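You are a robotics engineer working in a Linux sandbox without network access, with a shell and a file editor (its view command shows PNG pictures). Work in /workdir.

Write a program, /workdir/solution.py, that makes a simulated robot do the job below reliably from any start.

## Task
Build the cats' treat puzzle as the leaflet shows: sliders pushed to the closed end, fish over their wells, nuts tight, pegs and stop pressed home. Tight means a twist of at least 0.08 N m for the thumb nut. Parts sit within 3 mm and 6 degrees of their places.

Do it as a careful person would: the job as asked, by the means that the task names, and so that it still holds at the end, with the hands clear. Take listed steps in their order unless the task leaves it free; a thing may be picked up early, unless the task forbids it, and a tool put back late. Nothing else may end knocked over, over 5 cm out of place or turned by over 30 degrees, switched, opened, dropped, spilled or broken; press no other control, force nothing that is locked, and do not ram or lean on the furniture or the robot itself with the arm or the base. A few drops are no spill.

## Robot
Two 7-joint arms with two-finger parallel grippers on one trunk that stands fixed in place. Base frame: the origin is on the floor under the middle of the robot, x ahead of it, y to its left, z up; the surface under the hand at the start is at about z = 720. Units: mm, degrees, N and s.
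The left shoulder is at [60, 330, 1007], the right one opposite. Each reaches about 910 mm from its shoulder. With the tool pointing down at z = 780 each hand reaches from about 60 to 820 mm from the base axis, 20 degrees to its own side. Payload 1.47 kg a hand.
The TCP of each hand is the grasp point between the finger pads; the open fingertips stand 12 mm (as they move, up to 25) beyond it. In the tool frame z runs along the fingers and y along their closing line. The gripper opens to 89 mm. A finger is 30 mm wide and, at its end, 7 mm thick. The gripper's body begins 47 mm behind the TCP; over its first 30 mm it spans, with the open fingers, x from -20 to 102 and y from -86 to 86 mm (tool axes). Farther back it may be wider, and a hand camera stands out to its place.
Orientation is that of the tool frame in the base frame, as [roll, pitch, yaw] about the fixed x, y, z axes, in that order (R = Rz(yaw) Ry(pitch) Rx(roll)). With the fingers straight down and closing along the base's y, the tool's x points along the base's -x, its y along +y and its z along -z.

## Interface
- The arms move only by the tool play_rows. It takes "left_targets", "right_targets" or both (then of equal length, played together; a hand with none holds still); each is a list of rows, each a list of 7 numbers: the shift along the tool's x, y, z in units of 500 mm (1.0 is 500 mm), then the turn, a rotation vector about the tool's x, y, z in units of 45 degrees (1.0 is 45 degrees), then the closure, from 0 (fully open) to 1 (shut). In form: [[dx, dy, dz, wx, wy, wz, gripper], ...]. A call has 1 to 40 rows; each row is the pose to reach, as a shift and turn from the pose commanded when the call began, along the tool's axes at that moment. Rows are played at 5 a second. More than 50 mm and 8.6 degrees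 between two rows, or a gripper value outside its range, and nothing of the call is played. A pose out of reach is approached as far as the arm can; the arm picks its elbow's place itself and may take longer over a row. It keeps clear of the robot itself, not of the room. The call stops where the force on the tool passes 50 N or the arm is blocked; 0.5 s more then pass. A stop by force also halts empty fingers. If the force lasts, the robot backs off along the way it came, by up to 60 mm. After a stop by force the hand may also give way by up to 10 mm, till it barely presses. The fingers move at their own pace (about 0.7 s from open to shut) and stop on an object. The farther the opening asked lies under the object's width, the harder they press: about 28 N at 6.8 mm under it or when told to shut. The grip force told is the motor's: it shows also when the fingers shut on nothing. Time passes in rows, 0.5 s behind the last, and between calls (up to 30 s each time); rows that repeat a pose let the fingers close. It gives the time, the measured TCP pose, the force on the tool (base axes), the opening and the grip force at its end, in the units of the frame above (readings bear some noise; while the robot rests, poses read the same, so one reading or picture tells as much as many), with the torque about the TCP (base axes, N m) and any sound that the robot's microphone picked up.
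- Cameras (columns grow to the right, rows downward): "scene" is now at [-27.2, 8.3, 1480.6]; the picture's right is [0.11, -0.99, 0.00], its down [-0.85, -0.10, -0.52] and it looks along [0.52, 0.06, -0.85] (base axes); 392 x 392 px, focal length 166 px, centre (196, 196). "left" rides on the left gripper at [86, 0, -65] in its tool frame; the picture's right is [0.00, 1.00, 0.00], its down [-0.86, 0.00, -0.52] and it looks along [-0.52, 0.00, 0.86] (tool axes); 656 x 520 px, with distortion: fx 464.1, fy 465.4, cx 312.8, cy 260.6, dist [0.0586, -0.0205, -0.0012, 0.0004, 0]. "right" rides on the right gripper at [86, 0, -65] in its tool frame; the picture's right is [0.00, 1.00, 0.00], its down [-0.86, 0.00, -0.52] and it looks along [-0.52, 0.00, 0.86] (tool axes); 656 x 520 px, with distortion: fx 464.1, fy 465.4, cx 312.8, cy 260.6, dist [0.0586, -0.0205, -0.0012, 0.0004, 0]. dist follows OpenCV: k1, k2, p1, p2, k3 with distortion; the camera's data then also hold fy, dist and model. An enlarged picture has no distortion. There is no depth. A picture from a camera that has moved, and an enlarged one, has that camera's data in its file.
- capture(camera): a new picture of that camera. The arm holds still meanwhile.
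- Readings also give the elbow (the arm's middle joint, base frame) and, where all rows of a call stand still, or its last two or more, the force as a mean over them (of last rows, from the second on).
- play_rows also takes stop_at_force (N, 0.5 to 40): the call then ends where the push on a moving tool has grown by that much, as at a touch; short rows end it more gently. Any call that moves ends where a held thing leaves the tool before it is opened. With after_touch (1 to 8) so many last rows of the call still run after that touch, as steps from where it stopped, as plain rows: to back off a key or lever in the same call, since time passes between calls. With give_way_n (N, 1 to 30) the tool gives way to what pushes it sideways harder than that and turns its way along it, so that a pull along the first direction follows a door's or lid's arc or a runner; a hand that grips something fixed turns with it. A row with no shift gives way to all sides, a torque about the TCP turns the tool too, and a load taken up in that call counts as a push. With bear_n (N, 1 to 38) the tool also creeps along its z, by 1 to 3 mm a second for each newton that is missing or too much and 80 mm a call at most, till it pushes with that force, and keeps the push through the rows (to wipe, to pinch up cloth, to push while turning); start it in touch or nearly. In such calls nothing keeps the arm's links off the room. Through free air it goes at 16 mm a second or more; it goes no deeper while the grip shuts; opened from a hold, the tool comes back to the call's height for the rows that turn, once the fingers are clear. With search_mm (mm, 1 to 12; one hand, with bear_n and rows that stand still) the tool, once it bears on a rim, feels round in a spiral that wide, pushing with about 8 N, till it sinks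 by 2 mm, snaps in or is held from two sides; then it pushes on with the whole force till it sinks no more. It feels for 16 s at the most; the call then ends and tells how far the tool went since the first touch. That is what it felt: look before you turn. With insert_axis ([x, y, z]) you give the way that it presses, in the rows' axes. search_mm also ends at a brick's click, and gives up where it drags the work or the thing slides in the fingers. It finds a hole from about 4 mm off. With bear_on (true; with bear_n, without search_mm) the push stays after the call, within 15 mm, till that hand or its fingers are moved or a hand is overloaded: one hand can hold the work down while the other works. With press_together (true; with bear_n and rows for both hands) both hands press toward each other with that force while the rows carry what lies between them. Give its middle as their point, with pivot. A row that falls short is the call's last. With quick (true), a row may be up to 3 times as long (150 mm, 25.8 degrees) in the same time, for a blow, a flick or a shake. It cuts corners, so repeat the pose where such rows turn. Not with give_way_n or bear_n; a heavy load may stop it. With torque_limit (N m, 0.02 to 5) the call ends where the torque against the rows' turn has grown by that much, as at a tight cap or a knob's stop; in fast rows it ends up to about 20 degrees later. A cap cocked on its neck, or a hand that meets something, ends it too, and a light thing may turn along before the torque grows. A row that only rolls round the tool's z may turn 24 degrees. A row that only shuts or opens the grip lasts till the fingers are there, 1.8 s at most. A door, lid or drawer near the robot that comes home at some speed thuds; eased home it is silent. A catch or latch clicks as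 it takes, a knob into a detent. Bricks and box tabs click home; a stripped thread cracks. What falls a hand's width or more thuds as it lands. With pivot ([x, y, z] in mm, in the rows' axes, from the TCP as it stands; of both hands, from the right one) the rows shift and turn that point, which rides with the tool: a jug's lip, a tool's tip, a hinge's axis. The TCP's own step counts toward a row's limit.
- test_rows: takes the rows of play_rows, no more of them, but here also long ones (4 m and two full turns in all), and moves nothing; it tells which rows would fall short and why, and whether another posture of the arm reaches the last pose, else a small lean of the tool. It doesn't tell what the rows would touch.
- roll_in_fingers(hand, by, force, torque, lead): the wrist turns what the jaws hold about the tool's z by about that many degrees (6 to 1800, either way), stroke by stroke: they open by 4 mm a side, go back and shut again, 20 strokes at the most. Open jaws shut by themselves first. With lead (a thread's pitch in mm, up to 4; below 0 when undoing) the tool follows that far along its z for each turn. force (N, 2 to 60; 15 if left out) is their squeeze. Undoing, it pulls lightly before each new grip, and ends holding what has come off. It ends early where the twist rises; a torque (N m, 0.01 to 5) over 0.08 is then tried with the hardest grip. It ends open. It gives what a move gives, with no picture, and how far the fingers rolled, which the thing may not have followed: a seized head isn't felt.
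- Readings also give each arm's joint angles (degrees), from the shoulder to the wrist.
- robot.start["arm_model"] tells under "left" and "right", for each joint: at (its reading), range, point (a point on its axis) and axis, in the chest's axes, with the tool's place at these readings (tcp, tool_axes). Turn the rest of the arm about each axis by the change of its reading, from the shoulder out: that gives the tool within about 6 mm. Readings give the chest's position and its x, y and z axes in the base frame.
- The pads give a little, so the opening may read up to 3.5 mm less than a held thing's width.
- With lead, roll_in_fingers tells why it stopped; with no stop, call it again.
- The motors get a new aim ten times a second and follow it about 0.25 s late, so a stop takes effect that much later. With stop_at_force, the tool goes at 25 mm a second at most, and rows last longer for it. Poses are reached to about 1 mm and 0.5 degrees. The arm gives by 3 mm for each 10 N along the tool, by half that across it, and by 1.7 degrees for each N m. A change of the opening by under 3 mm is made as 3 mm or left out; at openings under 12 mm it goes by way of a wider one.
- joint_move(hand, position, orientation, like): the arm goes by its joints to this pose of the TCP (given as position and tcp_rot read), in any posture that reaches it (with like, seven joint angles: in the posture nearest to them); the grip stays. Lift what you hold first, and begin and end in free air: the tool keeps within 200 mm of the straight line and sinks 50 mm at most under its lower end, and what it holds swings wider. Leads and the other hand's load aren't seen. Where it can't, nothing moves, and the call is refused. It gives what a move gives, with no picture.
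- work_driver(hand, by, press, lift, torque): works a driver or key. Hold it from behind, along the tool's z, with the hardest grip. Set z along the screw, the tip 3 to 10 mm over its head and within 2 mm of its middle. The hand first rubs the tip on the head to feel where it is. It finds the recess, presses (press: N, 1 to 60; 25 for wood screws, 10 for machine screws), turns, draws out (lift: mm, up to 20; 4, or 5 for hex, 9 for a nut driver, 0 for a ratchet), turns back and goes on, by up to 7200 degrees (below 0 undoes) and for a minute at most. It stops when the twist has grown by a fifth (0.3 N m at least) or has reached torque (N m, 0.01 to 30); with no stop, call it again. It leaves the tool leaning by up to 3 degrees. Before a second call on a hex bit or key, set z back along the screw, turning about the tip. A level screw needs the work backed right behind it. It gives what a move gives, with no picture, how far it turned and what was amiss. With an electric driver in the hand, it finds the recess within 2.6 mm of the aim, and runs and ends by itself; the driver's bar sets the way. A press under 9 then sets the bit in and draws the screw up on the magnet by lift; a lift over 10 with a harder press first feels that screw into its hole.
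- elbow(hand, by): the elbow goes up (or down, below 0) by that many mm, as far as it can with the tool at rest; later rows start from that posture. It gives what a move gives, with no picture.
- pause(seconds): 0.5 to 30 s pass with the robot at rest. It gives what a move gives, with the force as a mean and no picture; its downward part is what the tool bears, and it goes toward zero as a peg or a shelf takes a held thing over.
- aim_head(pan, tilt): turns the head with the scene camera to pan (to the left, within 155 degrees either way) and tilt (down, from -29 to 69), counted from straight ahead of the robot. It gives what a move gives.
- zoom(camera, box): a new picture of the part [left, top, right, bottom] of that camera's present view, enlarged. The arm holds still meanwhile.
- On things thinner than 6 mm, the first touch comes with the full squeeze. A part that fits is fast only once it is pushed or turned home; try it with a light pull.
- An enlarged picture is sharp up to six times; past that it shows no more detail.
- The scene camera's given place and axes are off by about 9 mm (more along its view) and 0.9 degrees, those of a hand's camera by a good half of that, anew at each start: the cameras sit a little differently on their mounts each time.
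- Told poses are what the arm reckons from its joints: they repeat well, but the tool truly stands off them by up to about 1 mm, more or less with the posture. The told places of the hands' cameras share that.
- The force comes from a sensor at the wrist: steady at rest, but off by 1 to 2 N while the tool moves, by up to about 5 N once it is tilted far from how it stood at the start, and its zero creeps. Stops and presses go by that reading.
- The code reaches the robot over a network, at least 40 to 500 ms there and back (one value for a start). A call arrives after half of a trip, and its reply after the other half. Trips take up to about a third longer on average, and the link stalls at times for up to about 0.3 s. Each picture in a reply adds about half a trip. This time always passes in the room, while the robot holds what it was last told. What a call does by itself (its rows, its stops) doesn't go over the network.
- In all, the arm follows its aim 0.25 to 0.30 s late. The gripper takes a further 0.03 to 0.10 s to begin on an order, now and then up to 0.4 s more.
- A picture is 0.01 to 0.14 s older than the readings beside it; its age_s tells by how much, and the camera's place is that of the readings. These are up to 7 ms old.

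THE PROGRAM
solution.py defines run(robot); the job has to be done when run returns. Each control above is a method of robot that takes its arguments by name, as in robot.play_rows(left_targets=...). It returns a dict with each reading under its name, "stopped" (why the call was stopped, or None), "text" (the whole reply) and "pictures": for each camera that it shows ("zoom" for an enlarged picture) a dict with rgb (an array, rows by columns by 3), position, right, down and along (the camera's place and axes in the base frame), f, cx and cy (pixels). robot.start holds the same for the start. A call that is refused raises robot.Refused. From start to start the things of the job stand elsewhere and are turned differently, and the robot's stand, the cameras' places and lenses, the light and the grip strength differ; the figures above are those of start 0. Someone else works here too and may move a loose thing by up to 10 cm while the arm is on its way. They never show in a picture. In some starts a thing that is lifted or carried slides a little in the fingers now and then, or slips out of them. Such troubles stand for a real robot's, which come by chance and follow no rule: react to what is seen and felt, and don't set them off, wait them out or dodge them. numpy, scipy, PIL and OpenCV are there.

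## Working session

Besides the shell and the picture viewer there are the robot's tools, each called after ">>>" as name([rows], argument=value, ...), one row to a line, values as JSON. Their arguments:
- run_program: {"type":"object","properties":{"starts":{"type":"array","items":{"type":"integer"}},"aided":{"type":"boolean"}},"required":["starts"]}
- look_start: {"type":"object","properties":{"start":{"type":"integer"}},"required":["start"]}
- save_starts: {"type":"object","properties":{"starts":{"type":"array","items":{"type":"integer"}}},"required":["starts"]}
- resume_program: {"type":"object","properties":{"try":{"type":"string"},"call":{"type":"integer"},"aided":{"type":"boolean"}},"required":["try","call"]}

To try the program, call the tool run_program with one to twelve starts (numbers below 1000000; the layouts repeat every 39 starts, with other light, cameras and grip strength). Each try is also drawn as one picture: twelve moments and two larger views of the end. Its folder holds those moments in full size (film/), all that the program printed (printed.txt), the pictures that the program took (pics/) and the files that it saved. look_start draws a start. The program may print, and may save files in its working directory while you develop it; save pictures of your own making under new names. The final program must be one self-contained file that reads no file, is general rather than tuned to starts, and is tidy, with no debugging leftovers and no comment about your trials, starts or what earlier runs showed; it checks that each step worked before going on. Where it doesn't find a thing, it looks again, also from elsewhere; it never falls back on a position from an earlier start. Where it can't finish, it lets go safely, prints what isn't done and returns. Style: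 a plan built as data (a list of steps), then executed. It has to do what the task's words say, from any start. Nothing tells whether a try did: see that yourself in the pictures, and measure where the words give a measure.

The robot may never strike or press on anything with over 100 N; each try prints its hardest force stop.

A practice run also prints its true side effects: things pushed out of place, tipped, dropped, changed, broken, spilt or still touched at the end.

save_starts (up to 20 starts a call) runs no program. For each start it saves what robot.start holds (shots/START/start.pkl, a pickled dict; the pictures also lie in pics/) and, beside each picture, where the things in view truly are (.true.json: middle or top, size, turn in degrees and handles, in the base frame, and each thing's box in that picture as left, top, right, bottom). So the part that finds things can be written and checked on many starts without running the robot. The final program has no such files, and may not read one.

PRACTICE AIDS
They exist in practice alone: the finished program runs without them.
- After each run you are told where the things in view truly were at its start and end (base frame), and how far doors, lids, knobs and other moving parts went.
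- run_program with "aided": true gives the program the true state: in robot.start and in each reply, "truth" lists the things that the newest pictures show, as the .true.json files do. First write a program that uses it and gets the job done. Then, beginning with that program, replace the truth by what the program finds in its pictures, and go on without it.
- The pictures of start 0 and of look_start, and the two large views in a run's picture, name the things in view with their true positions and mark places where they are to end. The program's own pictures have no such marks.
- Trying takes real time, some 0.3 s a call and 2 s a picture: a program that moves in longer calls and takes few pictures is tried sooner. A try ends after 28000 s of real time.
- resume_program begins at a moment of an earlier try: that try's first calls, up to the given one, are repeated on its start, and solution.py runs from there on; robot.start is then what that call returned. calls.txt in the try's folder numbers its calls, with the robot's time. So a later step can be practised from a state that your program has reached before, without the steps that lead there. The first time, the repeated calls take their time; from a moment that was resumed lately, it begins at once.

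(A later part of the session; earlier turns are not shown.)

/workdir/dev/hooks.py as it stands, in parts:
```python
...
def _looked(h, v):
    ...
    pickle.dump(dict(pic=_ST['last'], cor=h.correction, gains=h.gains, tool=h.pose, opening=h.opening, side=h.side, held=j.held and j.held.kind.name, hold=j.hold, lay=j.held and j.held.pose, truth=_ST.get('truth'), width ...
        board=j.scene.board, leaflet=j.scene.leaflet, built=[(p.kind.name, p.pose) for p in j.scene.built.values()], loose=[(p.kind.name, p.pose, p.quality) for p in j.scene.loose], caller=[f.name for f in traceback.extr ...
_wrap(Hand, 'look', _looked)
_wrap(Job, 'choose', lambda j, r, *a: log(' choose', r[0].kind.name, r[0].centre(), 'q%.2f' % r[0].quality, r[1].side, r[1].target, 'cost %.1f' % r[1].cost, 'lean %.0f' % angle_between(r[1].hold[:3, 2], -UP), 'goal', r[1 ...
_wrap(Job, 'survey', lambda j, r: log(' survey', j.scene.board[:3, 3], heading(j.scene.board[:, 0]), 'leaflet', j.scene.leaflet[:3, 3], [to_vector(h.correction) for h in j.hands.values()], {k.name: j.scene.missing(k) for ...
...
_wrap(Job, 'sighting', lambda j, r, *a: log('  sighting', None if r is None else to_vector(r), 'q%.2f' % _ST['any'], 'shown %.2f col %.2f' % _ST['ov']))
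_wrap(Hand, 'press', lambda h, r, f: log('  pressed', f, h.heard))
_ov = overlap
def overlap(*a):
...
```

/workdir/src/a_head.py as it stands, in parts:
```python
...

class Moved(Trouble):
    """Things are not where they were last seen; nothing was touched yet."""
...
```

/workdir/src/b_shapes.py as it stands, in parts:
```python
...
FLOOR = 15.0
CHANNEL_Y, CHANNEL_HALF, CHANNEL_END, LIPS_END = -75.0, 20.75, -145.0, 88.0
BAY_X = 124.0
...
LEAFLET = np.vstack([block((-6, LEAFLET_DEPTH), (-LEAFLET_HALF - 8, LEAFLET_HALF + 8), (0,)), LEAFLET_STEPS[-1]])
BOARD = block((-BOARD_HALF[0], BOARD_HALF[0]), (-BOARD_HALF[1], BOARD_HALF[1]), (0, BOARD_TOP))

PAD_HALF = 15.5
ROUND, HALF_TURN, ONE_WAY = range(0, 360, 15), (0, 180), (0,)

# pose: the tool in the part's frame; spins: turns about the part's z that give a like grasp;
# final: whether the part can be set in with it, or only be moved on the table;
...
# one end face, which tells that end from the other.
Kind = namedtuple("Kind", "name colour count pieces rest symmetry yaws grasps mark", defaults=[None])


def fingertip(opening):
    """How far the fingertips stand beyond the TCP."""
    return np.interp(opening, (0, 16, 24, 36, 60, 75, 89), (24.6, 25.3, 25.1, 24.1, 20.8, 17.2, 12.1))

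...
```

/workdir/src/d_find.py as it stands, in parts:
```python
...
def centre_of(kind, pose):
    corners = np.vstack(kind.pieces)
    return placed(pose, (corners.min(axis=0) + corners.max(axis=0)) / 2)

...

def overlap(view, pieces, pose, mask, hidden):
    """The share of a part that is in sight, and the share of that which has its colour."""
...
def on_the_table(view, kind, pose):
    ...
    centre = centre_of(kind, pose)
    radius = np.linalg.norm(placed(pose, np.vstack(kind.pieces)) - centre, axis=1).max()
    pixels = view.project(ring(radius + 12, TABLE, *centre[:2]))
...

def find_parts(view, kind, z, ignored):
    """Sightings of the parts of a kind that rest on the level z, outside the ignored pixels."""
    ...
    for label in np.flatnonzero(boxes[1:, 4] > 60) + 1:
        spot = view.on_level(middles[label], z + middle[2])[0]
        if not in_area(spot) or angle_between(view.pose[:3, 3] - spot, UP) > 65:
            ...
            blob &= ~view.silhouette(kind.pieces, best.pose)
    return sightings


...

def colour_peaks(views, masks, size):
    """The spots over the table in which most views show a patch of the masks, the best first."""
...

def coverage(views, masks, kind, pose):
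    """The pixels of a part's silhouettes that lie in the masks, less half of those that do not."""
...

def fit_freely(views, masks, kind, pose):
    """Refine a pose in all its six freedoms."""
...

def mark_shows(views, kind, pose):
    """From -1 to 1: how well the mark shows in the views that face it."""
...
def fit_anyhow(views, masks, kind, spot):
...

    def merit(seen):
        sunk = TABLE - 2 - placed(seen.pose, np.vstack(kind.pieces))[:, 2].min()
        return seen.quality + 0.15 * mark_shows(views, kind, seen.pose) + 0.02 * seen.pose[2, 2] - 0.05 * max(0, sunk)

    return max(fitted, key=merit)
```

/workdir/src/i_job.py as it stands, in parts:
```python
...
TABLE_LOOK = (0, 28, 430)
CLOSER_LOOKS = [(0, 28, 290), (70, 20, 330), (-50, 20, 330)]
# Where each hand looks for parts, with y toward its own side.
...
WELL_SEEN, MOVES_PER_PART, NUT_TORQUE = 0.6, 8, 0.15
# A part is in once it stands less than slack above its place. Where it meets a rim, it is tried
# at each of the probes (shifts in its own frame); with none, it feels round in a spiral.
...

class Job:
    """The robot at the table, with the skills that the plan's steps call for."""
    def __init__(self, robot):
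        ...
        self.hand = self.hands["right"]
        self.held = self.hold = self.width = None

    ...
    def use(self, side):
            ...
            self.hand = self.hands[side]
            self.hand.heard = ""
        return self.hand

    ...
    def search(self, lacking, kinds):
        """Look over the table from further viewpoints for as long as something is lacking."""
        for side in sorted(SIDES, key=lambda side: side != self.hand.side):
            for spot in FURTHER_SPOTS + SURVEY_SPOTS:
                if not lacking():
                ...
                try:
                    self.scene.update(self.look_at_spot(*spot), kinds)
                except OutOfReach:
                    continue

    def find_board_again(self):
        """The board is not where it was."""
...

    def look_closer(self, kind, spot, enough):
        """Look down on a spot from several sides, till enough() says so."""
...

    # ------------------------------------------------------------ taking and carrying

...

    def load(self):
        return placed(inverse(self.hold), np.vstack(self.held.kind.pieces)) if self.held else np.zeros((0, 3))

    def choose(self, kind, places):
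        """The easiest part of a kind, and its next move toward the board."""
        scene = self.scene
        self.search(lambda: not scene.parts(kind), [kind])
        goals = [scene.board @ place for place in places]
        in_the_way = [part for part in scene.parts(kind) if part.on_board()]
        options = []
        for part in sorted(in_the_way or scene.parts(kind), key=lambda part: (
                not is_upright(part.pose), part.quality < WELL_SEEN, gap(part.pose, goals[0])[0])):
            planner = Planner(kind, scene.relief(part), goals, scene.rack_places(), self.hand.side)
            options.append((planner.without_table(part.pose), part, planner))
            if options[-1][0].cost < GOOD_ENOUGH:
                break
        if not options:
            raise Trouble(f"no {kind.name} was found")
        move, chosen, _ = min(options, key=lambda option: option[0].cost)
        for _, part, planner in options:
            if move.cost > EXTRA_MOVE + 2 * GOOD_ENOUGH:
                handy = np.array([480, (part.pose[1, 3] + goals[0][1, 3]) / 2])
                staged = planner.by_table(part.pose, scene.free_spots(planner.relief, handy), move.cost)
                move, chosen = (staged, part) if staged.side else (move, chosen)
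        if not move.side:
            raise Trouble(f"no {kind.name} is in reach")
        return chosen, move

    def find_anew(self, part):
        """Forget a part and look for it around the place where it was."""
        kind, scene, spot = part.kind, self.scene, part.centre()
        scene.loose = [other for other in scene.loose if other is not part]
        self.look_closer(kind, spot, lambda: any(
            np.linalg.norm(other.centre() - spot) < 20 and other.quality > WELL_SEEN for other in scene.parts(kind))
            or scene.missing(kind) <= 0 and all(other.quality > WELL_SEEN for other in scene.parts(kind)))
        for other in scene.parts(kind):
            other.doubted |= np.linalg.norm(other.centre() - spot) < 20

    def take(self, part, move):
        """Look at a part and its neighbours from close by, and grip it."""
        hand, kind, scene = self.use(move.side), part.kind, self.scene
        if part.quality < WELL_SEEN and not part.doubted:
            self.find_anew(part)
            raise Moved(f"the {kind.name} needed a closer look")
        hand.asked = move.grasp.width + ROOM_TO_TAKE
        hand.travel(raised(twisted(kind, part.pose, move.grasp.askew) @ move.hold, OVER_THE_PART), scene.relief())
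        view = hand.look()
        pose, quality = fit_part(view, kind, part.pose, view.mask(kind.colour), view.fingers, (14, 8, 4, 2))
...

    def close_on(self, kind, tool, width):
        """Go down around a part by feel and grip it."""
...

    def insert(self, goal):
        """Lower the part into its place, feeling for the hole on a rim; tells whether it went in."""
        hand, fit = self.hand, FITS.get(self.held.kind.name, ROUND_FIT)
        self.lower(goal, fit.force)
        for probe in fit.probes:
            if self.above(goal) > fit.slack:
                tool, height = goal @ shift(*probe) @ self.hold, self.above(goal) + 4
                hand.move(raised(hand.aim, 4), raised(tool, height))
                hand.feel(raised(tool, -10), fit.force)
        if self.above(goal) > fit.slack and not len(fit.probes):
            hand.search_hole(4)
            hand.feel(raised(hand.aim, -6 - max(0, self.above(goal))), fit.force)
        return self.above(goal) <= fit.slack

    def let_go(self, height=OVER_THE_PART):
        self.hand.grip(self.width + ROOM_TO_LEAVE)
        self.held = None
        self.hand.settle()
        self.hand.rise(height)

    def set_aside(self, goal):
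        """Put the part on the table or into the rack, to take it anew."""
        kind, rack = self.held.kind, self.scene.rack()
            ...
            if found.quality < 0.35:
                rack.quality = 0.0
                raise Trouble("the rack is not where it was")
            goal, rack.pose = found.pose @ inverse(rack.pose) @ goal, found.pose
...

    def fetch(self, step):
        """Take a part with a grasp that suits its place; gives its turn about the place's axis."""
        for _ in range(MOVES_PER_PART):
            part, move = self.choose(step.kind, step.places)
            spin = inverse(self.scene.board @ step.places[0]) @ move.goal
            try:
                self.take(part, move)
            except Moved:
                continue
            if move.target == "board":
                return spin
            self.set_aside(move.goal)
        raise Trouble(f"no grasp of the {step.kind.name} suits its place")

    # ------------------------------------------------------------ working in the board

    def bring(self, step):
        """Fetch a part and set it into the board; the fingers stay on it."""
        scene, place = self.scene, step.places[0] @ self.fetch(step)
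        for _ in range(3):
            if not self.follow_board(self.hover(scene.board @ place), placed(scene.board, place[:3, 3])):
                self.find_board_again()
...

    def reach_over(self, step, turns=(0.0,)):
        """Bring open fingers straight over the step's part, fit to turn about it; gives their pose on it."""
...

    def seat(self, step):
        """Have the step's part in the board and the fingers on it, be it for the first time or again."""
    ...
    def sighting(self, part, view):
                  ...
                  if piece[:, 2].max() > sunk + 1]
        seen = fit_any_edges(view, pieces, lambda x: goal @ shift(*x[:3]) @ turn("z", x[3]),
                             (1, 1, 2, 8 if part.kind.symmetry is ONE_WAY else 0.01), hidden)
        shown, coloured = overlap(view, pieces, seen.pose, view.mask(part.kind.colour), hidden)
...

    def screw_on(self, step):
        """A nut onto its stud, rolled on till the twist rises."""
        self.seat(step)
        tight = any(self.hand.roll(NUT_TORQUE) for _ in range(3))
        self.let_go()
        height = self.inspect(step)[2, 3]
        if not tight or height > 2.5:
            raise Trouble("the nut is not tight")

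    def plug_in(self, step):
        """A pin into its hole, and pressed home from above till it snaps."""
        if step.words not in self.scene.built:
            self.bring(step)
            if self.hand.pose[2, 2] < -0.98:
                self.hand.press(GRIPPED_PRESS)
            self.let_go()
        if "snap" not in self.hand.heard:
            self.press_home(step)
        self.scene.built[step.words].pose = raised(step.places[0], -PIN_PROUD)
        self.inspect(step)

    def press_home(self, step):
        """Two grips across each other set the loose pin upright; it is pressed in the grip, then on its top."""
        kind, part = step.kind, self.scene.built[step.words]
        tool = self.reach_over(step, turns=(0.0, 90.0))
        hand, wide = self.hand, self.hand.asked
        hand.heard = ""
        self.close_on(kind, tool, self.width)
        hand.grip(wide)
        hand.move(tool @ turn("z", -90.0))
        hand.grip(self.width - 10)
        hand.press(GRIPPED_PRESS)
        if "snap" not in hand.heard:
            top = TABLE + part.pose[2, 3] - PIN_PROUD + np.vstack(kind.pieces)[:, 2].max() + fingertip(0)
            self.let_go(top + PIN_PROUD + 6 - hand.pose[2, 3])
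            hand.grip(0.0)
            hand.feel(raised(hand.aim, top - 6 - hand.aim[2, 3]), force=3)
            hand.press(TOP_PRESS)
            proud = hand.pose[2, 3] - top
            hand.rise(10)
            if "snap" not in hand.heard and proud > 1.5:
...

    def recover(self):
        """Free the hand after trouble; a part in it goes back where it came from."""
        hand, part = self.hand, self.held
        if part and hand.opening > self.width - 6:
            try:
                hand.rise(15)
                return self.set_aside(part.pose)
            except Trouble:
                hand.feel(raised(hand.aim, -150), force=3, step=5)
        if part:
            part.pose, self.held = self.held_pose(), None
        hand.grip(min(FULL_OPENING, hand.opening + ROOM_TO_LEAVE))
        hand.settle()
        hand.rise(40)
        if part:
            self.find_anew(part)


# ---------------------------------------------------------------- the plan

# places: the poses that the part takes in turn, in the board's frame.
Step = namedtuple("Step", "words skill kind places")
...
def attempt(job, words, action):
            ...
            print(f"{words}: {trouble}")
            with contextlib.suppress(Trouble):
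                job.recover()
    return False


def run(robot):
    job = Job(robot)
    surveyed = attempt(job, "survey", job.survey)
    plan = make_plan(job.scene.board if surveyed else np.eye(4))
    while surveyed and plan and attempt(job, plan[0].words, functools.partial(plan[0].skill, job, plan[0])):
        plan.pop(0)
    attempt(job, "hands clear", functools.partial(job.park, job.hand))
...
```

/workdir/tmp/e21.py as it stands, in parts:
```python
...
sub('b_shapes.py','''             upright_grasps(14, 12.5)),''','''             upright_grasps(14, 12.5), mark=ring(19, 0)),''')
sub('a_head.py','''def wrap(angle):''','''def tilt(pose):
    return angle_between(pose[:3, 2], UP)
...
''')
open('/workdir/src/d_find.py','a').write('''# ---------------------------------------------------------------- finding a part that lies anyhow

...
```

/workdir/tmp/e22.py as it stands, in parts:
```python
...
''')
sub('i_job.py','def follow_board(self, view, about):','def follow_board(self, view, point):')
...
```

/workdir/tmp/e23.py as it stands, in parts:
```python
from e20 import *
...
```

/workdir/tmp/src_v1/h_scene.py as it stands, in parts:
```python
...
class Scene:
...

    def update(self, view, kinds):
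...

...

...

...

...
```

View /workdir/tmp/d2.png

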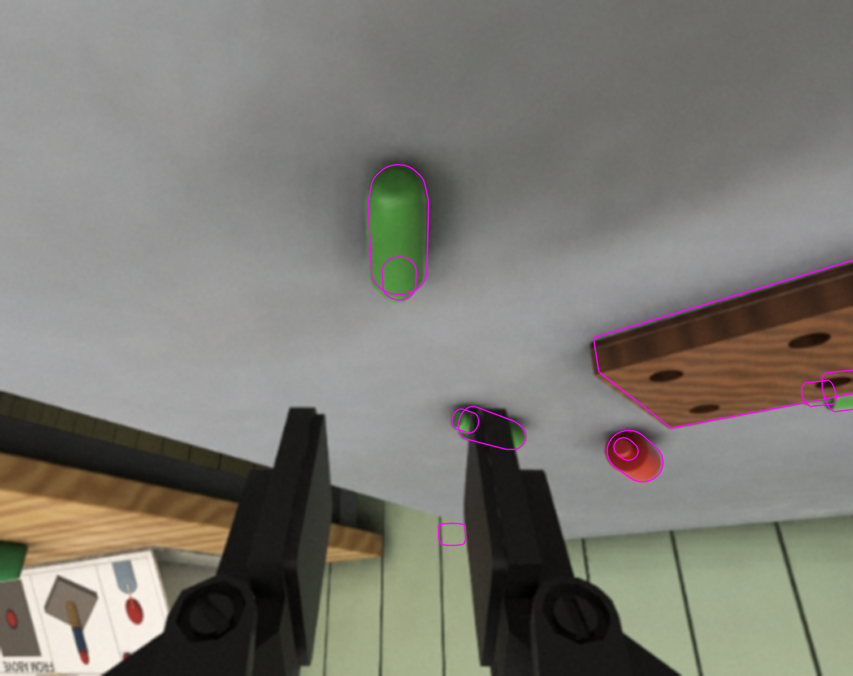

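```bash
cd /workdir/tmp; cat > e24.py <<'EOF'
from e20 import *
# ---------------- shapes
sub('b_shapes.py','CHANNEL_Y, CHANNEL_HALF, CHANNEL_END, LIPS_END = -75.0, 20.75, -145.0, 88.0','CHANNEL_Y, CHANNEL_HALF, CHANNEL_END = -75.0, 20.75, -145.0\nLIPS_END, LIPS_HALF_GAP = 88.0, 11.7')
sub('b_shapes.py','''(0, BOARD_TOP))

PAD_HALF''','''(0, BOARD_TOP))
HOLLOWS = [block((CHANNEL_END, LIPS_END), CHANNEL_Y + np.array([-1, 1]) * LIPS_HALF_GAP, (FLOOR,)),
           block((LIPS_END, BOARD_HALF[0]), CHANNEL_Y + np.array([-1, 1]) * CHANNEL_HALF, (FLOOR,)),
           *[ring(RECESS_RADIUS, FLOOR, *centre) for centre in RECESSES.values()]]

PAD_HALF''')
sub('b_shapes.py','''Kind = namedtuple("Kind", "name colour count pieces rest symmetry yaws grasps mark", defaults=[None])
''','''Kind = namedtuple("Kind", "name colour count pieces rest symmetry yaws grasps mark", defaults=[None])


def corners_of(kind, pose=np.eye(4)):
    return placed(pose, np.vstack(kind.pieces))
''')
# ---------------- finding
sub('d_find.py','''    corners = np.vstack(kind.pieces)
    return placed(pose, (corners.min''','''    corners = corners_of(kind)
    return placed(pose, (corners.min''')
sub('d_find.py','placed(pose, np.vstack(kind.pieces)) - centre','corners_of(kind, pose) - centre')
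sub('d_find.py','placed(seen.pose, np.vstack(kind.pieces))[:, 2].min()','corners_of(kind, seen.pose)[:, 2].min()')
between('d_find.py','def find_parts(view, kind, z, ignored):','    mask, hidden','''def find_parts(view, kind, ignored):
    """Sightings of the parts of a kind that rest on the table, outside the ignored pixels."""
''')
sub('d_find.py','middles[label], z + middle[2]','middles[label], TABLE + middle[2]')
sub('d_find.py','''    return sightings
''','''    return [seen for seen in sightings if on_the_table(view, kind, seen.pose)]
''')
between('d_find.py','def colour_peaks','def coverage','''def colour_peaks(views, masks, region, size):
    """The spots over a region of GRID in which most views show a patch of the masks, the best first."""
    levels = TABLE + np.arange(8.0, 70.0, 10.0)
    votes = region * np.array([cv2.GaussianBlur(sum(from_above([view], [mask], z) for view, mask in zip(views, masks)),
                                                (0, 0), size / 5 / CELL) for z in levels])
    peaks = []
    while votes.max() > 0.1 and len(peaks) < 3:
        level, i, j = np.unravel_index(votes.argmax(), votes.shape)
        peaks.append(GRID[i, j] + levels[level] * UP)
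        votes[:, np.linalg.norm(GRID - GRID[i, j], axis=2) < size] = 0
    return peaks


''')
between('d_find.py','def fit_freely','def mark_shows','''def fit_in_all(views, masks, kind, pose, level=False):
    """Refine a pose in all its six freedoms, or only in the three that keep it level."""
    pivot, mask_of = centre_of(kind, pose), dict(zip(views, masks))

    def match(view, at, reach):
        return match_outline(view, mask_of[view], kind.pieces, at, reach, view.fingers)

    def pose_at(x):
        return slid(pose, x, pivot) if level else about(pivot, from_vector(x)) @ pose

    seen = fit(views, match, pose_at, (10, 10, 20) if level else (10, 10, 10, 20, 20, 20), (14, 10, 6, 4, 2))
    shown, coloured = np.transpose([overlap(view, kind.pieces, seen.pose, mask, view.fingers)
                                    for view, mask in zip(views, masks)])
    return Sighting(seen.pose, seen.quality * (shown @ coloured) / max(shown.sum(), 0.8))


''')
s=open('/workdir/src/d_find.py').read().replace('fit_freely(','fit_in_all('); open('/workdir/src/d_find.py','w').write(s)
between('d_find.py','    def merit(seen):',None,'''    def merit(seen):
        return seen.quality + 0.15 * mark_shows(views, kind, seen.pose) + 0.02 * seen.pose[2, 2]

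    return max((seen for seen in fitted if corners_of(kind, seen.pose)[:, 2].min() > TABLE - 6), key=merit,
               default=Sighting(None, 0.0))


def laid_to_rest(kind, pose):
    """The nearest pose in which a part rests on the table as it usually does."""
    rest = turn("z", heading(pose[:3, :3] @ kind.rest[0, :3])) @ kind.rest
    return shift(*(centre_of(kind, pose) - centre_of(kind, rest))[:2], TABLE) @ rest


''')
# ---------------- relief
between('e_arm.py','    def __init__(self, bodies):','        self.maps','''    def __init__(self, bodies, ground=()):
        """Each piece of ground takes the place of those before it, so that it can be a hollow."""
        layers = np.full((2, *self.SHAPE), TABLE, np.float32)
        for layer, pieces in zip(layers, (ground, sorted(bodies, key=lambda corners: corners[:, 2].max()))):
            for corners in pieces:
                hull = cv2.convexHull(np.round((corners[:, :2] - self.CORNER) / self.CELL * 16).astype(np.int32))
                cv2.fillConvexPoly(layer, hull, float(corners[:, 2].max()), shift=4)
        heights = layers.max(axis=0)
''')
# ---------------- hand
sub('f_hand.py','''    def press(self, force):
        """Push straight down till something snaps or the push is force; each step makes up for the arm's give."""''','''    def press(self, force, depth):
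        """Push straight down, by depth at the most, till something snaps or the push is force."""''')
sub('f_hand.py','''if push[2] > force or "snap" in self.heard:''','''if push[2] > force or "snap" in self.heard or start[2, 3] - self.pose[2, 3] > depth:''')
sub('f_hand.py','''        self.ease_off(start)

''','''        self.ease_off(start)
        return "snap" in self.heard

''')
# ---------------- planner
sub('g_plan.py','''# target: "table", "rack" or "board".''','''# target: "table", "rack", "board", or "anyhow" for a part that is only to lie more handily.''')
sub('g_plan.py','''ROOM_TO_TAKE, ROOM_TO_LEAVE = 14.0, 10.0''','''ROOM_TO_TAKE, ROOM_TO_LEAVE = 14.0, 10.0
LEANS = (-55, -45, -25, 0, 25, 45, 55, 65)''')
sub('g_plan.py','''class Planner:''','''def level_grasps(kind, pose):
    """Grasps of a part in any pose, with the closing line level and along or across its axis."""
    spins = range(0, 180, 30 if kind.symmetry is ROUND else 90)
    lines = [pose[:3, 2], np.cross(pose[:3, 2], UP), *(pose @ turn("z", spins))[:, :3, 1]]
    corners, grasps = corners_of(kind, pose), []
    for side in {round(heading(line)) % 180 - 90 for line in lines if abs(line[2]) < 0.2 < np.linalg.norm(line)}:
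        across = corners @ turn("z", side)[:3, 1]
        width = np.ptp(across)
        middle = (corners[across < across.min() + 1.5].mean(axis=0) + corners[across > across.max() - 1.5].mean(axis=0)) / 2
        for way, lean, aside, depth in itertools.product(HALF_TURN, LEANS, (0, -11, 11), (4, 9, 18)):
            tool = shift(*middle) @ pointing(side + way, lean) @ shift(aside, 0, depth - fingertip(width))
            cost = abs(lean) / 30 + abs(aside) / 4 + 12 / depth + width / 25
            grasps.append(Grasp(inverse(pose) @ tool, width, ONE_WAY, cost, False))
    return [grasp for grasp in grasps if grasp.width < 70]


class Planner:''')
open('/workdir/src/g_plan.py','a').write('''    def anyhow(self, pose, spots):
        """The best move to a free spot for a part that is astray or hemmed in; it is righted as far as can be."""
        kind, best = self.kind, NO_MOVE
        grasps = level_grasps(kind, pose) + [grasp._replace(pose=turn("z", spin) @ grasp.pose)
                                             for grasp in kind.grasps if grasp.final for spin in grasp.spins]
        for side in SIDES:
            ends = []
            for lean in LEANS:
                tools = [shift(*spot + 20 * UP) @ pointing(towards, lean) @ shift(z=-20)
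                         for spot in spots for towards in range(0, 360, 30)]
                costs = [self.judge(side, tool, 45, ROOM_TO_LEAVE)[1] + i / 30 for i, tool in enumerate(tools)]
                ends += [(min(costs), tools[np.argmin(costs)])] if tools else []
            for grasp in sorted(grasps, key=lambda grasp: grasp.cost):
                cost, taking = grasp.cost + (side != self.side), pose @ grasp.pose
                if cost >= best.cost or taking[2, 2] > -0.3:
                    continue
                cost += self.judge(side, taking, grasp.width, ROOM_TO_LEAVE)[1]
                for awkward, tool in ends if cost < best.cost else ():
                    goal = tool @ inverse(grasp.pose)
                    lowest = corners_of(kind, goal)[:, 2].min()
                    fall = max(0, lowest + 1 - placed(tool, gripper_points(grasp.width))[:, 2].min())
                    total = cost + awkward + abs(tilt(goal) - tilt(kind.rest)) / 5 + fall / 2
                    goal = raised(goal, TABLE + fall - lowest)
                    best = cheapest([best, Move(total, side, grasp, grasp.pose, goal, "anyhow")])
        return best


''')
s=open('/workdir/src/g_plan.py').read().replace('''        return best if best.side else NO_MOVE


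    def anyhow''','''        return best if best.side else NO_MOVE

    def anyhow'''); open('/workdir/src/g_plan.py','w').write(s)
# ---------------- scene
between('h_scene.py','class Part:','class Scene','''class Part:
    """A part and how well it was seen; studied: from several sides; astray: not at rest on the table or in the rack."""

    def __init__(self, kind, pose, quality=1.0, studied=False, astray=False):
        self.kind, self.pose, self.quality, self.studied, self.astray = kind, pose, quality, studied, astray
        self.snapped = False

    def centre(self):
        return centre_of(self.kind, self.pose)

    def pieces(self):
        return [placed(self.pose, piece) for piece in self.kind.pieces]


''')
between('h_scene.py','    def built_pieces','    def covered','''    def forget(self, part):
        self.loose = [other for other in self.loose if other is not part]

    def built_pieces(self, without=None):
        return [piece for part in self.built.values() if part is not without for piece in part.pieces()]

    def relief(self, without=None, hollows=False):
        bodies, ground = [piece for part in self.loose if part is not without for piece in part.pieces()], []
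        if self.board is not None:
            studs = [ring(4, STUD_TOP, *stud) for stud in STUDS]
            bodies += [placed(self.board, piece) for piece in studs + self.built_pieces(without)]
            ground = [placed(self.board, piece) for piece in [BOARD] + (HOLLOWS if hollows else [])]
        if self.leaflet is not None:
            bodies += [placed(self.leaflet, piece) for piece in LEAFLET_STEPS]
        return Relief(bodies, ground)

''')
between('h_scene.py','    def update(self','    def note(self','''    def update(self, view, kinds):
        """Note the parts that a picture shows at rest on the table, and forget those that it shows to be gone."""
        ignored = view.silhouette([BOARD, *self.built_pieces()], self.board) | view.silhouette([LEAFLET], self.leaflet)
        ignored |= view.silhouette([piece for part in self.loose if part.astray for piece in part.pieces()], np.eye(4))
        for kind in kinds:
            others = [piece for part in self.loose if part.kind.colour != kind.colour for piece in part.pieces()]
            hidden = view.fingers | ignored | view.silhouette(others, np.eye(4))
            for part in self.parts(kind):
                shown, coloured = overlap(view, kind.pieces, part.pose, view.mask(kind.colour), hidden)
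                if shown > 0.7 and coloured < 0.3 and np.linalg.norm(view.pose[:3, 3] - part.centre()) < 480:
                    self.forget(part)
            for pose, quality in find_parts(view, kind, ignored):
                distance = np.linalg.norm(view.pose[:3, 3] - centre_of(kind, pose))
                self.note(Part(kind, pose, quality * np.clip(380 / distance, 0.8, 1.15)))

    def study(self, views, kind):
        """The part, lying anyhow, that explains what the known things leave of a kind's colour; or None."""
        known = [piece for part in self.loose if part.kind.colour == kind.colour for piece in part.pieces()]
        known += [placed(self.board, piece) for part in self.built.values() if part.kind.colour == kind.colour
                  for piece in part.pieces()]
        known += [placed(self.leaflet, LEAFLET)]
        masks = [view.mask(kind.colour) & ~view.silhouette(known, np.eye(4)) for view in views]
        spots = colour_peaks(views, masks, self.table(), np.ptp(kind.pieces[0][:, 1]))
        pose, quality = max((fit_anyhow(views, masks, kind, spot) for spot in spots),
                            key=lambda seen: seen.quality, default=Sighting(None, 0.0))
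        if quality < 0.42:
            return None
        rested = fit_in_all(views, masks, kind, laid_to_rest(kind, pose), level=True)
        astray = rested.quality < 0.85 * quality or gap(pose, rested.pose)[0] > 12 or abs(tilt(pose) - tilt(kind.rest)) > 30
        return Part(kind, pose if astray else rested.pose, 1.2, True, astray)

    def table(self):
        """The cells of GRID that lie over the table."""
        _, labels, boxes, _ = cv2.connectedComponentsWithStats(cv2.erode(self.bare.view(np.uint8), np.ones((5, 5))))
        cells = cv2.findNonZero((labels == 1 + boxes[1:, 4].argmax()).view(np.uint8))
        return cv2.fillConvexPoly(np.zeros(labels.shape, np.uint8), cv2.convexHull(cells), 1)

''')
# ---------------- job
sub('i_job.py','CLOSER_LOOKS = [(0, 28, 290), (70, 20, 330), (-50, 20, 330)]','CLOSER_LOOKS = [(0, 25, 290), (0, 55, 300), (70, 5, 310), (-60, 5, 310)]')
between('i_job.py','# A part is in once','class Job','''# A part is in once it stands less than slack above its place, or sinks by drop under a rim that it met.
# On a rim it is tried at each of the probes (shifts in its own frame); with none, it feels round in a spiral.
Fit = namedtuple("Fit", "slack drop force probes")
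PROBES = [(3.5, 0, 0), (0, 0, 0), *ring(1.3, 0, count=6), *ring(2.6, 0, count=10)]
FITS = {"slider": Fit(3.0, np.inf, 4.0, [(0, y, 0) for y in (0.8, -0.8, 1.6, -1.6)]),
        "stop": Fit(2.4, 3.0, 7.0, PROBES[2:]), "peg": Fit(2.4, 1.9, 7.0, PROBES),
        "fish": Fit(2.5, np.inf, 4.0, PROBES[2:]), "nut": Fit(6.8, 1.9, 4.0, PROBES)}
ROUND_FIT = Fit(2.5, np.inf, 5.0, [])
GRIPPED_PRESS, TOP_PRESS, PIN_TILT = 15.0, 44.0, 3.5


''')
between('i_job.py','''                try:
                    self.scene.update(self.look_at_spot(*spot), kinds)''','    def find_board_again','''                try:
                    view = self.look_at_spot(*spot)
                except OutOfReach:
                    continue
                scene.update(view, kinds)
                for kind in kinds:
                    stray = scene.study([view], kind) if scene.missing(kind) > 0 else None
                    if stray:
                        self.find_anew(stray)

''')
sub('i_job.py','''        """Look over the table from further viewpoints for as long as something is lacking."""
''','''        """Look over the table from further viewpoints for as long as something is lacking."""
        scene = self.scene
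''')
between('i_job.py','    def look_closer','    # ------------------------------------------------------------ taking','''    def find_anew(self, part):
        """Forget a part and look for it from several sides, around the place where it was."""
        kind, scene, spot = part.kind, self.scene, part.centre()
        scene.forget(part)
        for _ in range(2):
            spot[2], views = TABLE + 20, []
            for look in CLOSER_LOOKS:
                with contextlib.suppress(OutOfReach):
                    views.append(self.look_at(spot, *look))
            found = scene.study(views, kind) if views else None
            if not found or np.linalg.norm((found.centre() - spot)[:2]) < 75:
                break
            spot = found.centre()
        if found:
            scene.loose.append(found)
        for view in views:
            scene.update(view, [kind])

''')
between('i_job.py','    def load(self):','    def close_on','''    def load(self):
        return corners_of(self.held.kind, inverse(self.hold)) if self.held else np.zeros((0, 3))

    def choose(self, kind, places):
        """The easiest part of a kind and its next move toward the board; a part that is astray comes first."""
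        scene = self.scene
        self.search(lambda: not scene.parts(kind), [kind])
        goals = [scene.board @ place for place in places]
        parts = sorted(scene.parts(kind), key=lambda part: (
            not part.astray, not is_upright(part.pose), part.quality < WELL_SEEN, gap(part.pose, goals[0])[0]))
        if not parts:
            raise Trouble(f"no {kind.name} was found")
        options = []
        for part in parts if not parts[0].astray else ():
            planner = Planner(kind, scene.relief(part), goals, scene.rack_places(), self.hand.side)
            options.append((planner.without_table(part.pose), part, planner))
            if options[-1][0].cost < GOOD_ENOUGH:
                break
        move, chosen, _ = min(options, key=lambda option: option[0].cost, default=(NO_MOVE, parts[0], None))
        for _, part, planner in options:
            if move.cost > EXTRA_MOVE + 2 * GOOD_ENOUGH:
                staged = planner.by_table(part.pose, scene.free_spots(planner.relief, part.pose, goals[0]), move.cost)
                move, chosen = (staged, part) if staged.side else (move, chosen)
        if not move.side:
            planner = Planner(kind, scene.relief(chosen, hollows=True), goals, [], self.hand.side)
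            move = planner.anyhow(chosen.pose, scene.free_spots(planner.relief, chosen.pose, goals[0])[:5])
        if not move.side:
            chosen.quality = 0.0
            raise Trouble(f"no {kind.name} is in reach")
        return chosen, move

    def take(self, part, move):
        """Look at a part and its neighbours from close by, and grip it."""
        hand, kind, scene = self.use(move.side), part.kind, self.scene
        hand.asked = move.grasp.width + ROOM_TO_TAKE
        hand.travel(raised(twisted(kind, part.pose, move.grasp.askew) @ move.hold, OVER_THE_PART), scene.relief())
        view = hand.look()
        pose, quality = fit_part(view, kind, part.pose, view.mask(kind.colour), view.fingers, (14, 8, 4, 2))
        distance, angle = gap(pose, part.pose)
        if quality < (0.2 if part.studied else 0.4) or distance > 6 or angle > 8:
            self.find_anew(part)
            raise Moved(f"the {kind.name} is not where it was")
        part.pose, part.quality, tool = pose, np.inf, twisted(kind, pose, move.grasp.askew) @ move.hold
        scene.update(view, KINDS.values())
        part.quality = 1.0
        if not scene.relief(part).clearances(placed(tool, gripper_points(move.grasp.width, hand.asked)))[0] > -1:
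            raise Moved(f"something has come to lie by the {kind.name}")
        self.lay_hold(part, move, tool)

    def lay_hold(self, part, move, tool):
        part.quality = 0.0
        self.close_on(part.kind, tool, move.grasp.width)
        self.scene.forget(part)
        off = to_vector(inverse(tool) @ self.hand.pose)
        self.held, self.hold = part, move.hold @ from_vector(off * [1, 0, 1, 0, 1, 0])

    def tidy(self, part, move):
        """Put a part that is astray or hemmed in on a free spot, and see how it comes to lie."""
        hand, scene, tool = self.use(move.side), self.scene, part.pose @ move.hold
        hand.asked = move.grasp.width + ROOM_TO_LEAVE
        hand.travel(raised(tool, OVER_THE_PART), scene.relief())
        self.lay_hold(part, move, tool)
        hand.travel(raised(move.goal @ self.hold, OVER_THE_PLACE), scene.relief(), self.load())
        hand.feel(raised(hand.aim, -OVER_THE_PLACE - 10), force=3, step=4)
        self.let_go()
        self.find_anew(Part(part.kind, move.goal))

''')
between('i_job.py','    def insert(self, goal):','    def let_go','''    def insert(self, goal):
        """Lower the part into its place, feeling for the hole on a rim; tells whether it went in."""
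        hand, fit = self.hand, FITS.get(self.held.kind.name, ROUND_FIT)
        self.lower(goal, fit.force)
        heights = [self.above(goal)]

        def is_in():
            return heights[-1] <= max(fit.slack, max(heights) - fit.drop)

        for probe in fit.probes:
            if not is_in():
                tool = goal @ shift(*probe) @ self.hold
                hand.move(raised(hand.aim, 7), raised(tool, heights[-1] + 7))
                hand.feel(raised(tool, -10), fit.force)
                heights.append(self.above(goal))
        if not fit.probes and not is_in():
            hand.search_hole(4)
            hand.feel(raised(hand.aim, -6 - max(0, self.above(goal))), fit.force)
            heights.append(self.above(goal))
        return is_in()

''')
between('i_job.py','    def fetch(self, step):','    # ------------------------------------------------------------ working','''    def fetch(self, step):
        """Take a part with a grasp that suits its place; gives its turn about the place's axis."""
        for _ in range(MOVES_PER_PART):
            for part in self.scene.parts(step.kind):
                if part.quality < WELL_SEEN and part in self.scene.loose:
                    self.find_anew(part)
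            part, move = self.choose(step.kind, step.places)
            if move.target == "anyhow":
                self.tidy(part, move)
                continue
            spin = inverse(self.scene.board @ step.places[0]) @ move.goal
            try:
                self.take(part, move)
            except Moved:
                continue
            if move.target == "board":
                return spin
            self.set_aside(move.goal)
        raise Trouble(f"no grasp of the {step.kind.name} suits its place")

''')
between('h_scene.py','    def free_spots','        bare = ','''    def free_spots(self, relief, start, goal):
        """Spots of bare table with room around them, the handiest between two poses first."""
        near = np.array([480, (start[1, 3] + goal[1, 3]) / 2])
''')
sub('h_scene.py','spot[:2] - near[:2]','spot[:2] - near')
between('i_job.py','    def reach_over','    def seat','''    def reach_over(self, step, spins=None, room=ROOM_TO_TAKE + 4):
        """Bring open fingers straight over the step's part; gives their pose on it."""
        scene, part = self.scene, self.scene.built[step.words]
        pose, grasp = scene.board @ part.pose, part.kind.grasps[0]
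        kind = part.kind._replace(grasps=[grasp._replace(spins=spins or grasp.spins)], symmetry=ONE_WAY)
        move = Planner(kind, scene.relief(part), [], [], self.hand.side).move(pose, [pose], "board")
        if not move.side:
            raise OutOfReach(f"the {kind.name} cannot be reached from above")
        hand, self.hold, self.width = self.use(move.side), move.hold, move.grasp.width
        hand.asked = move.grasp.width + room
        hand.travel(raised(pose @ move.hold, 45), scene.relief())
        self.inspect(step)
        return scene.board @ part.pose @ move.hold

''')
sub('i_job.py','''        seen = fit_any_edges(view, pieces, lambda x: goal @ shift(*x[:3]) @ turn("z", x[3]),
                             (1, 1, 2, 8 if part.kind.symmetry is ONE_WAY else 0.01), hidden)''','''        tips, turns = 0.01 if is_upright(part.kind.rest) else 8, 8 if part.kind.symmetry is ONE_WAY else 0.01
        seen = fit_any_edges(view, pieces, lambda x: goal @ from_vector(x), (0.7, 0.7, 2, tips, tips, turns), hidden)''')
between('i_job.py','    def screw_on','    def recover','''    def screw_on(self, step):
        """A nut onto its stud, rolled on till the twist rises."""
        self.seat(step)
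        for _ in range(3):
            tight = self.hand.roll(NUT_TORQUE)
            if tight or self.sighting(self.scene.built[step.words], self.hand.look()) is None:
                break
        self.let_go()
        height = self.inspect(step)[2, 3]
        if not tight or height > 2.5:
            raise Trouble("the nut is not tight")

    def plug_in(self, step):
        """A pin into its hole, set upright if it leans, and pressed till it snaps."""
        if step.words not in self.scene.built:
            self.bring(step)
            self.scene.built[step.words].snapped = self.hand.press(GRIPPED_PRESS, depth=5)
            self.let_go()
        part, offset = self.scene.built[step.words], self.inspect(step)
        if tilt(offset) > PIN_TILT:
            with contextlib.suppress(OutOfReach):
                self.straighten(step, heading(offset[:3, 2]))
        if not part.snapped:
            self.press_on_top(step)
        part.pose = raised(step.places[0], -PIN_PROUD)
        self.inspect(step)

    def straighten(self, step, towards):
        """Fingers that close along the way in which a pin leans set it upright; it is pressed in their grip."""
        part = self.scene.built[step.words]
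        self.close_on(part.kind, self.reach_over(step, (towards - 90, towards + 90), room=26), self.width)
        self.hand.heard = ""
        part.snapped |= self.hand.press(GRIPPED_PRESS, depth=7)
        self.let_go()

    def press_on_top(self, step):
        """Press a pin home with the tips of the shut fingers."""
        part, tool = self.scene.built[step.words], self.reach_over(step)
        hand = self.hand
        top = TABLE + step.places[0][2, 3] - PIN_PROUD + corners_of(part.kind)[:, 2].max() + fingertip(0)
        hand.asked, hand.heard = 0.0, ""
        hand.grip(0.0)
        hand.move(raised(tool, top + PIN_PROUD + 8 - tool[2, 3]))
        hand.feel(raised(tool, top - 6 - tool[2, 3]), force=3)
        snapped = hand.press(TOP_PRESS, depth=hand.pose[2, 3] - top + 4)
        proud = hand.pose[2, 3] - top
        hand.rise(12)
        self.let_go(30)
        if not snapped and proud > 1.5:
            raise Trouble(f"the {part.kind.name} does not go home")

''')
sub('i_job.py','''            try:
                hand.rise(15)
                return self.set_aside(part.pose)
            except Trouble:
                hand.feel(raised(hand.aim, -150), force=3, step=5)
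''','''            with contextlib.suppress(Trouble):
                if not part.astray:
                    hand.rise(15)
                    return self.set_aside(part.pose)
            hand.feel(raised(hand.aim, -150), force=3, step=5)
''')
sub('i_job.py','''        hand.asked, hand.heard = 0.0, ""
        hand.grip(0.0)''','''        hand.heard = ""
        hand.grip(0.0)''')
EOF
python e24.py && cd .. && python dev/build.py && python dev/undef.py; grep -n "on_board\|doubted\|over_board\|look_closer\|press_home" src/*.py dev/hooks.py
```

```text
2003 lines
undefined {}
unused ['run', '_', '__init__']
```

```bash
cd /workdir/tmp; cat > e25.py <<'EOF'
from e20 import *
sub('i_job.py','''            for part in self.scene.parts(step.kind):
                if part.quality < WELL_SEEN and part in self.scene.loose:
                    self.find_anew(part)
            part, move = self.choose(step.kind, step.places)
            if move.target == "anyhow":
                self.tidy(part, move)
                continue
            spin = inverse(self.scene.board @ step.places[0]) @ move.goal
            try:
                self.take(part, move)
            except Moved:
                continue
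            if move.target == "board":
                return spin
            self.set_aside(move.goal)
''','''            part, move = self.choose(step.kind, step.places)
            if part.quality < WELL_SEEN and not part.studied:
                self.find_anew(part)
            elif move.target == "anyhow":
                self.tidy(part, move)
            elif self.take(part, move):
                if move.target == "board":
                    return inverse(self.scene.board @ step.places[0]) @ move.goal
                self.set_aside(move.goal)
''')
sub('i_job.py','''neighbours from close by, and grip it."""''','''neighbours from close by; grips it, and tells so, if they lie as expected."""''')
sub('i_job.py','''            raise Moved(f"the {kind.name} is not where it was")
''','''            return False
''')
sub('i_job.py','''            raise Moved(f"something has come to lie by the {kind.name}")
        self.lay_hold(part, move, tool)

    def lay_hold(self, part, move, tool):
        part.quality = 0.0
        self.close_on(part.kind, tool, move.grasp.width)
''','''            return False
        self.lay_hold(part, move, tool)
        return True

    def lay_hold(self, part, move, tool):
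        self.doubtful = part
        self.close_on(part.kind, tool, move.grasp.width)
        self.doubtful = None
''')
sub('i_job.py','''            chosen.quality = 0.0
''','''            self.doubtful = chosen
''')
sub('i_job.py','''                rack.quality = 0.0
''','''                self.doubtful = rack
''')
sub('i_job.py','self.held = self.hold = self.width = None','self.held = self.hold = self.width = self.doubtful = None')
between('a_head.py','class Moved','# ------','')
sub('i_job.py','''        if found:
            scene.loose.append(found)
        for view in views:
            scene.update(view, [kind])
''','''        if found:
            scene.note(found)
        for view in views:
            scene.update(view, [kind])
        for other in scene.parts(kind):
            other.studied |= np.linalg.norm((other.centre() - spot)[:2]) < 75
''')
between('i_job.py','    def recover(self):','# ---------------------------------------------------------------- the plan','''    def recover(self):
        """Free the hand after trouble, with its part back where it came from, and look anew at what is in doubt."""
        hand, part, doubtful = self.hand, self.held, [self.doubtful]
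        self.doubtful = None
        if part and hand.opening > self.width - 6:
            try:
                hand.rise(15)
                self.set_aside(part.pose)
            except Trouble:
                hand.feel(raised(hand.aim, -150), force=3, step=5)
        if part:
            doubtful.append(Part(part.kind, self.held_pose()) if self.held else self.scene.loose[-1] if part.astray else None)
        self.held = None
        hand.grip(min(FULL_OPENING, hand.opening + ROOM_TO_LEAVE))
        hand.settle()
        hand.rise(40)
        for part in filter(None, doubtful):
            self.find_anew(part)


''')
sub('i_job.py','''            self.hand.heard = ""
            if self.insert(scene.board @ place):''','''            fingers = gripper_points(self.width, self.width + ROOM_TO_LEAVE)
            if scene.relief().clearances(placed(scene.board @ place @ self.hold, fingers))[0] < -2.5:
                raise Trouble(f"the {step.kind.name} has shifted in the fingers")
            self.hand.heard = ""
            if self.insert(scene.board @ place):''')
EOF
python e25.py; cd ..; python - <<'EOF'
s=open('dev/hooks.py').read()
s=s.replace("_wrap(Hand, 'press', lambda h, r, f: log('  pressed', f, h.heard))","_wrap(Hand, 'press', lambda h, r, f: log('  pressed', f, h.heard))\n"
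"def _truth_near(c, name):\n    return [(x['centre'], x.get('tilt')) for x in (_ST.get('truth') or []) if name in x['name'] and 'rack' not in x['name'] and np.linalg.norm(np.array(x['centre']) - c) < 40]\n"
"_wrap(Scene, 'study', lambda s, r, views, kind: log('  study', kind.name, [v.n for v in views], *(['none'] if r is None else [r.centre(), 'tilt %.0f' % tilt(r.pose), 'astray', r.astray, 'q', _ST['fits'][-4:], 'board', placed(inverse(s.board), r.centre()), 'true', _truth_near(r.centre(), kind.name)])))\n"
"_fia, _fany = fit_in_all, fit_anyhow; _ST['fits'] = []\n"
"def fit_in_all(*a, level=False):\n    r = _fia(*a, level=level)\n    if level: _ST['fits'].append(round(float(r.quality), 2))\n    return r\n"
"def fit_anyhow(*a):\n    r = _fany(*a); _ST['fits'].append(round(float(r.quality), 2)); return r\n")
s=s.replace("'goal', r[1].goal[:3, 3]))","'goal', r[1].goal[:3, 3], 'tilt %.0f>%.0f' % (tilt(r[0].pose), tilt(r[1].goal)), 'w%.0f' % r[1].grasp.width))")
s=s.replace("loose=[(p.kind.name, p.pose, p.quality) for p in j.scene.loose],","loose=[(p.kind.name, p.pose, p.quality) for p in j.scene.loose], bare=np.packbits(j.scene.bare) if j.scene.bare is not None else None,")
open('dev/hooks.py','w').write(s)
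EOF
python dev/build.py; python dev/undef.py; grep -n "Moved" src/*.py; ls shots | tr '\n' ' '; sed -n 1,25p tmp/plan2.py
```

```text
2002 lines
undefined {}
unused ['run', '_', '__init__']
0 1 10 11 12 13 14 15 16 17 18 19 2 20 21 22 23 24 25 26 27 28 29 3 30 31 32 33 34 35 36 37 38 4 5 6 7 8 9 "offline: plan for the stop (and others) from saved true layouts"
import sys,time,glob; sys.path.insert(0,'dev')
from lib import *
NAME={'blue slider':'slider','cup lid':'lid','orange fish':'fish','green peg':'peg','red stop':'stop','thumb nut':'nut'}
def layout(s):
    T={}
    for f in glob.glob(f'/workdir/shots/{s}/pics/*.true.json'):
        for t in json.load(open(f))['things']: T[(t['name'],tuple(t['centre']))]=t
    return list(T.values())
if __name__=='__main__':
    import collections
    c=collections.Counter(t['name'] for s in range(39) for t in layout(s)); print(c)
```

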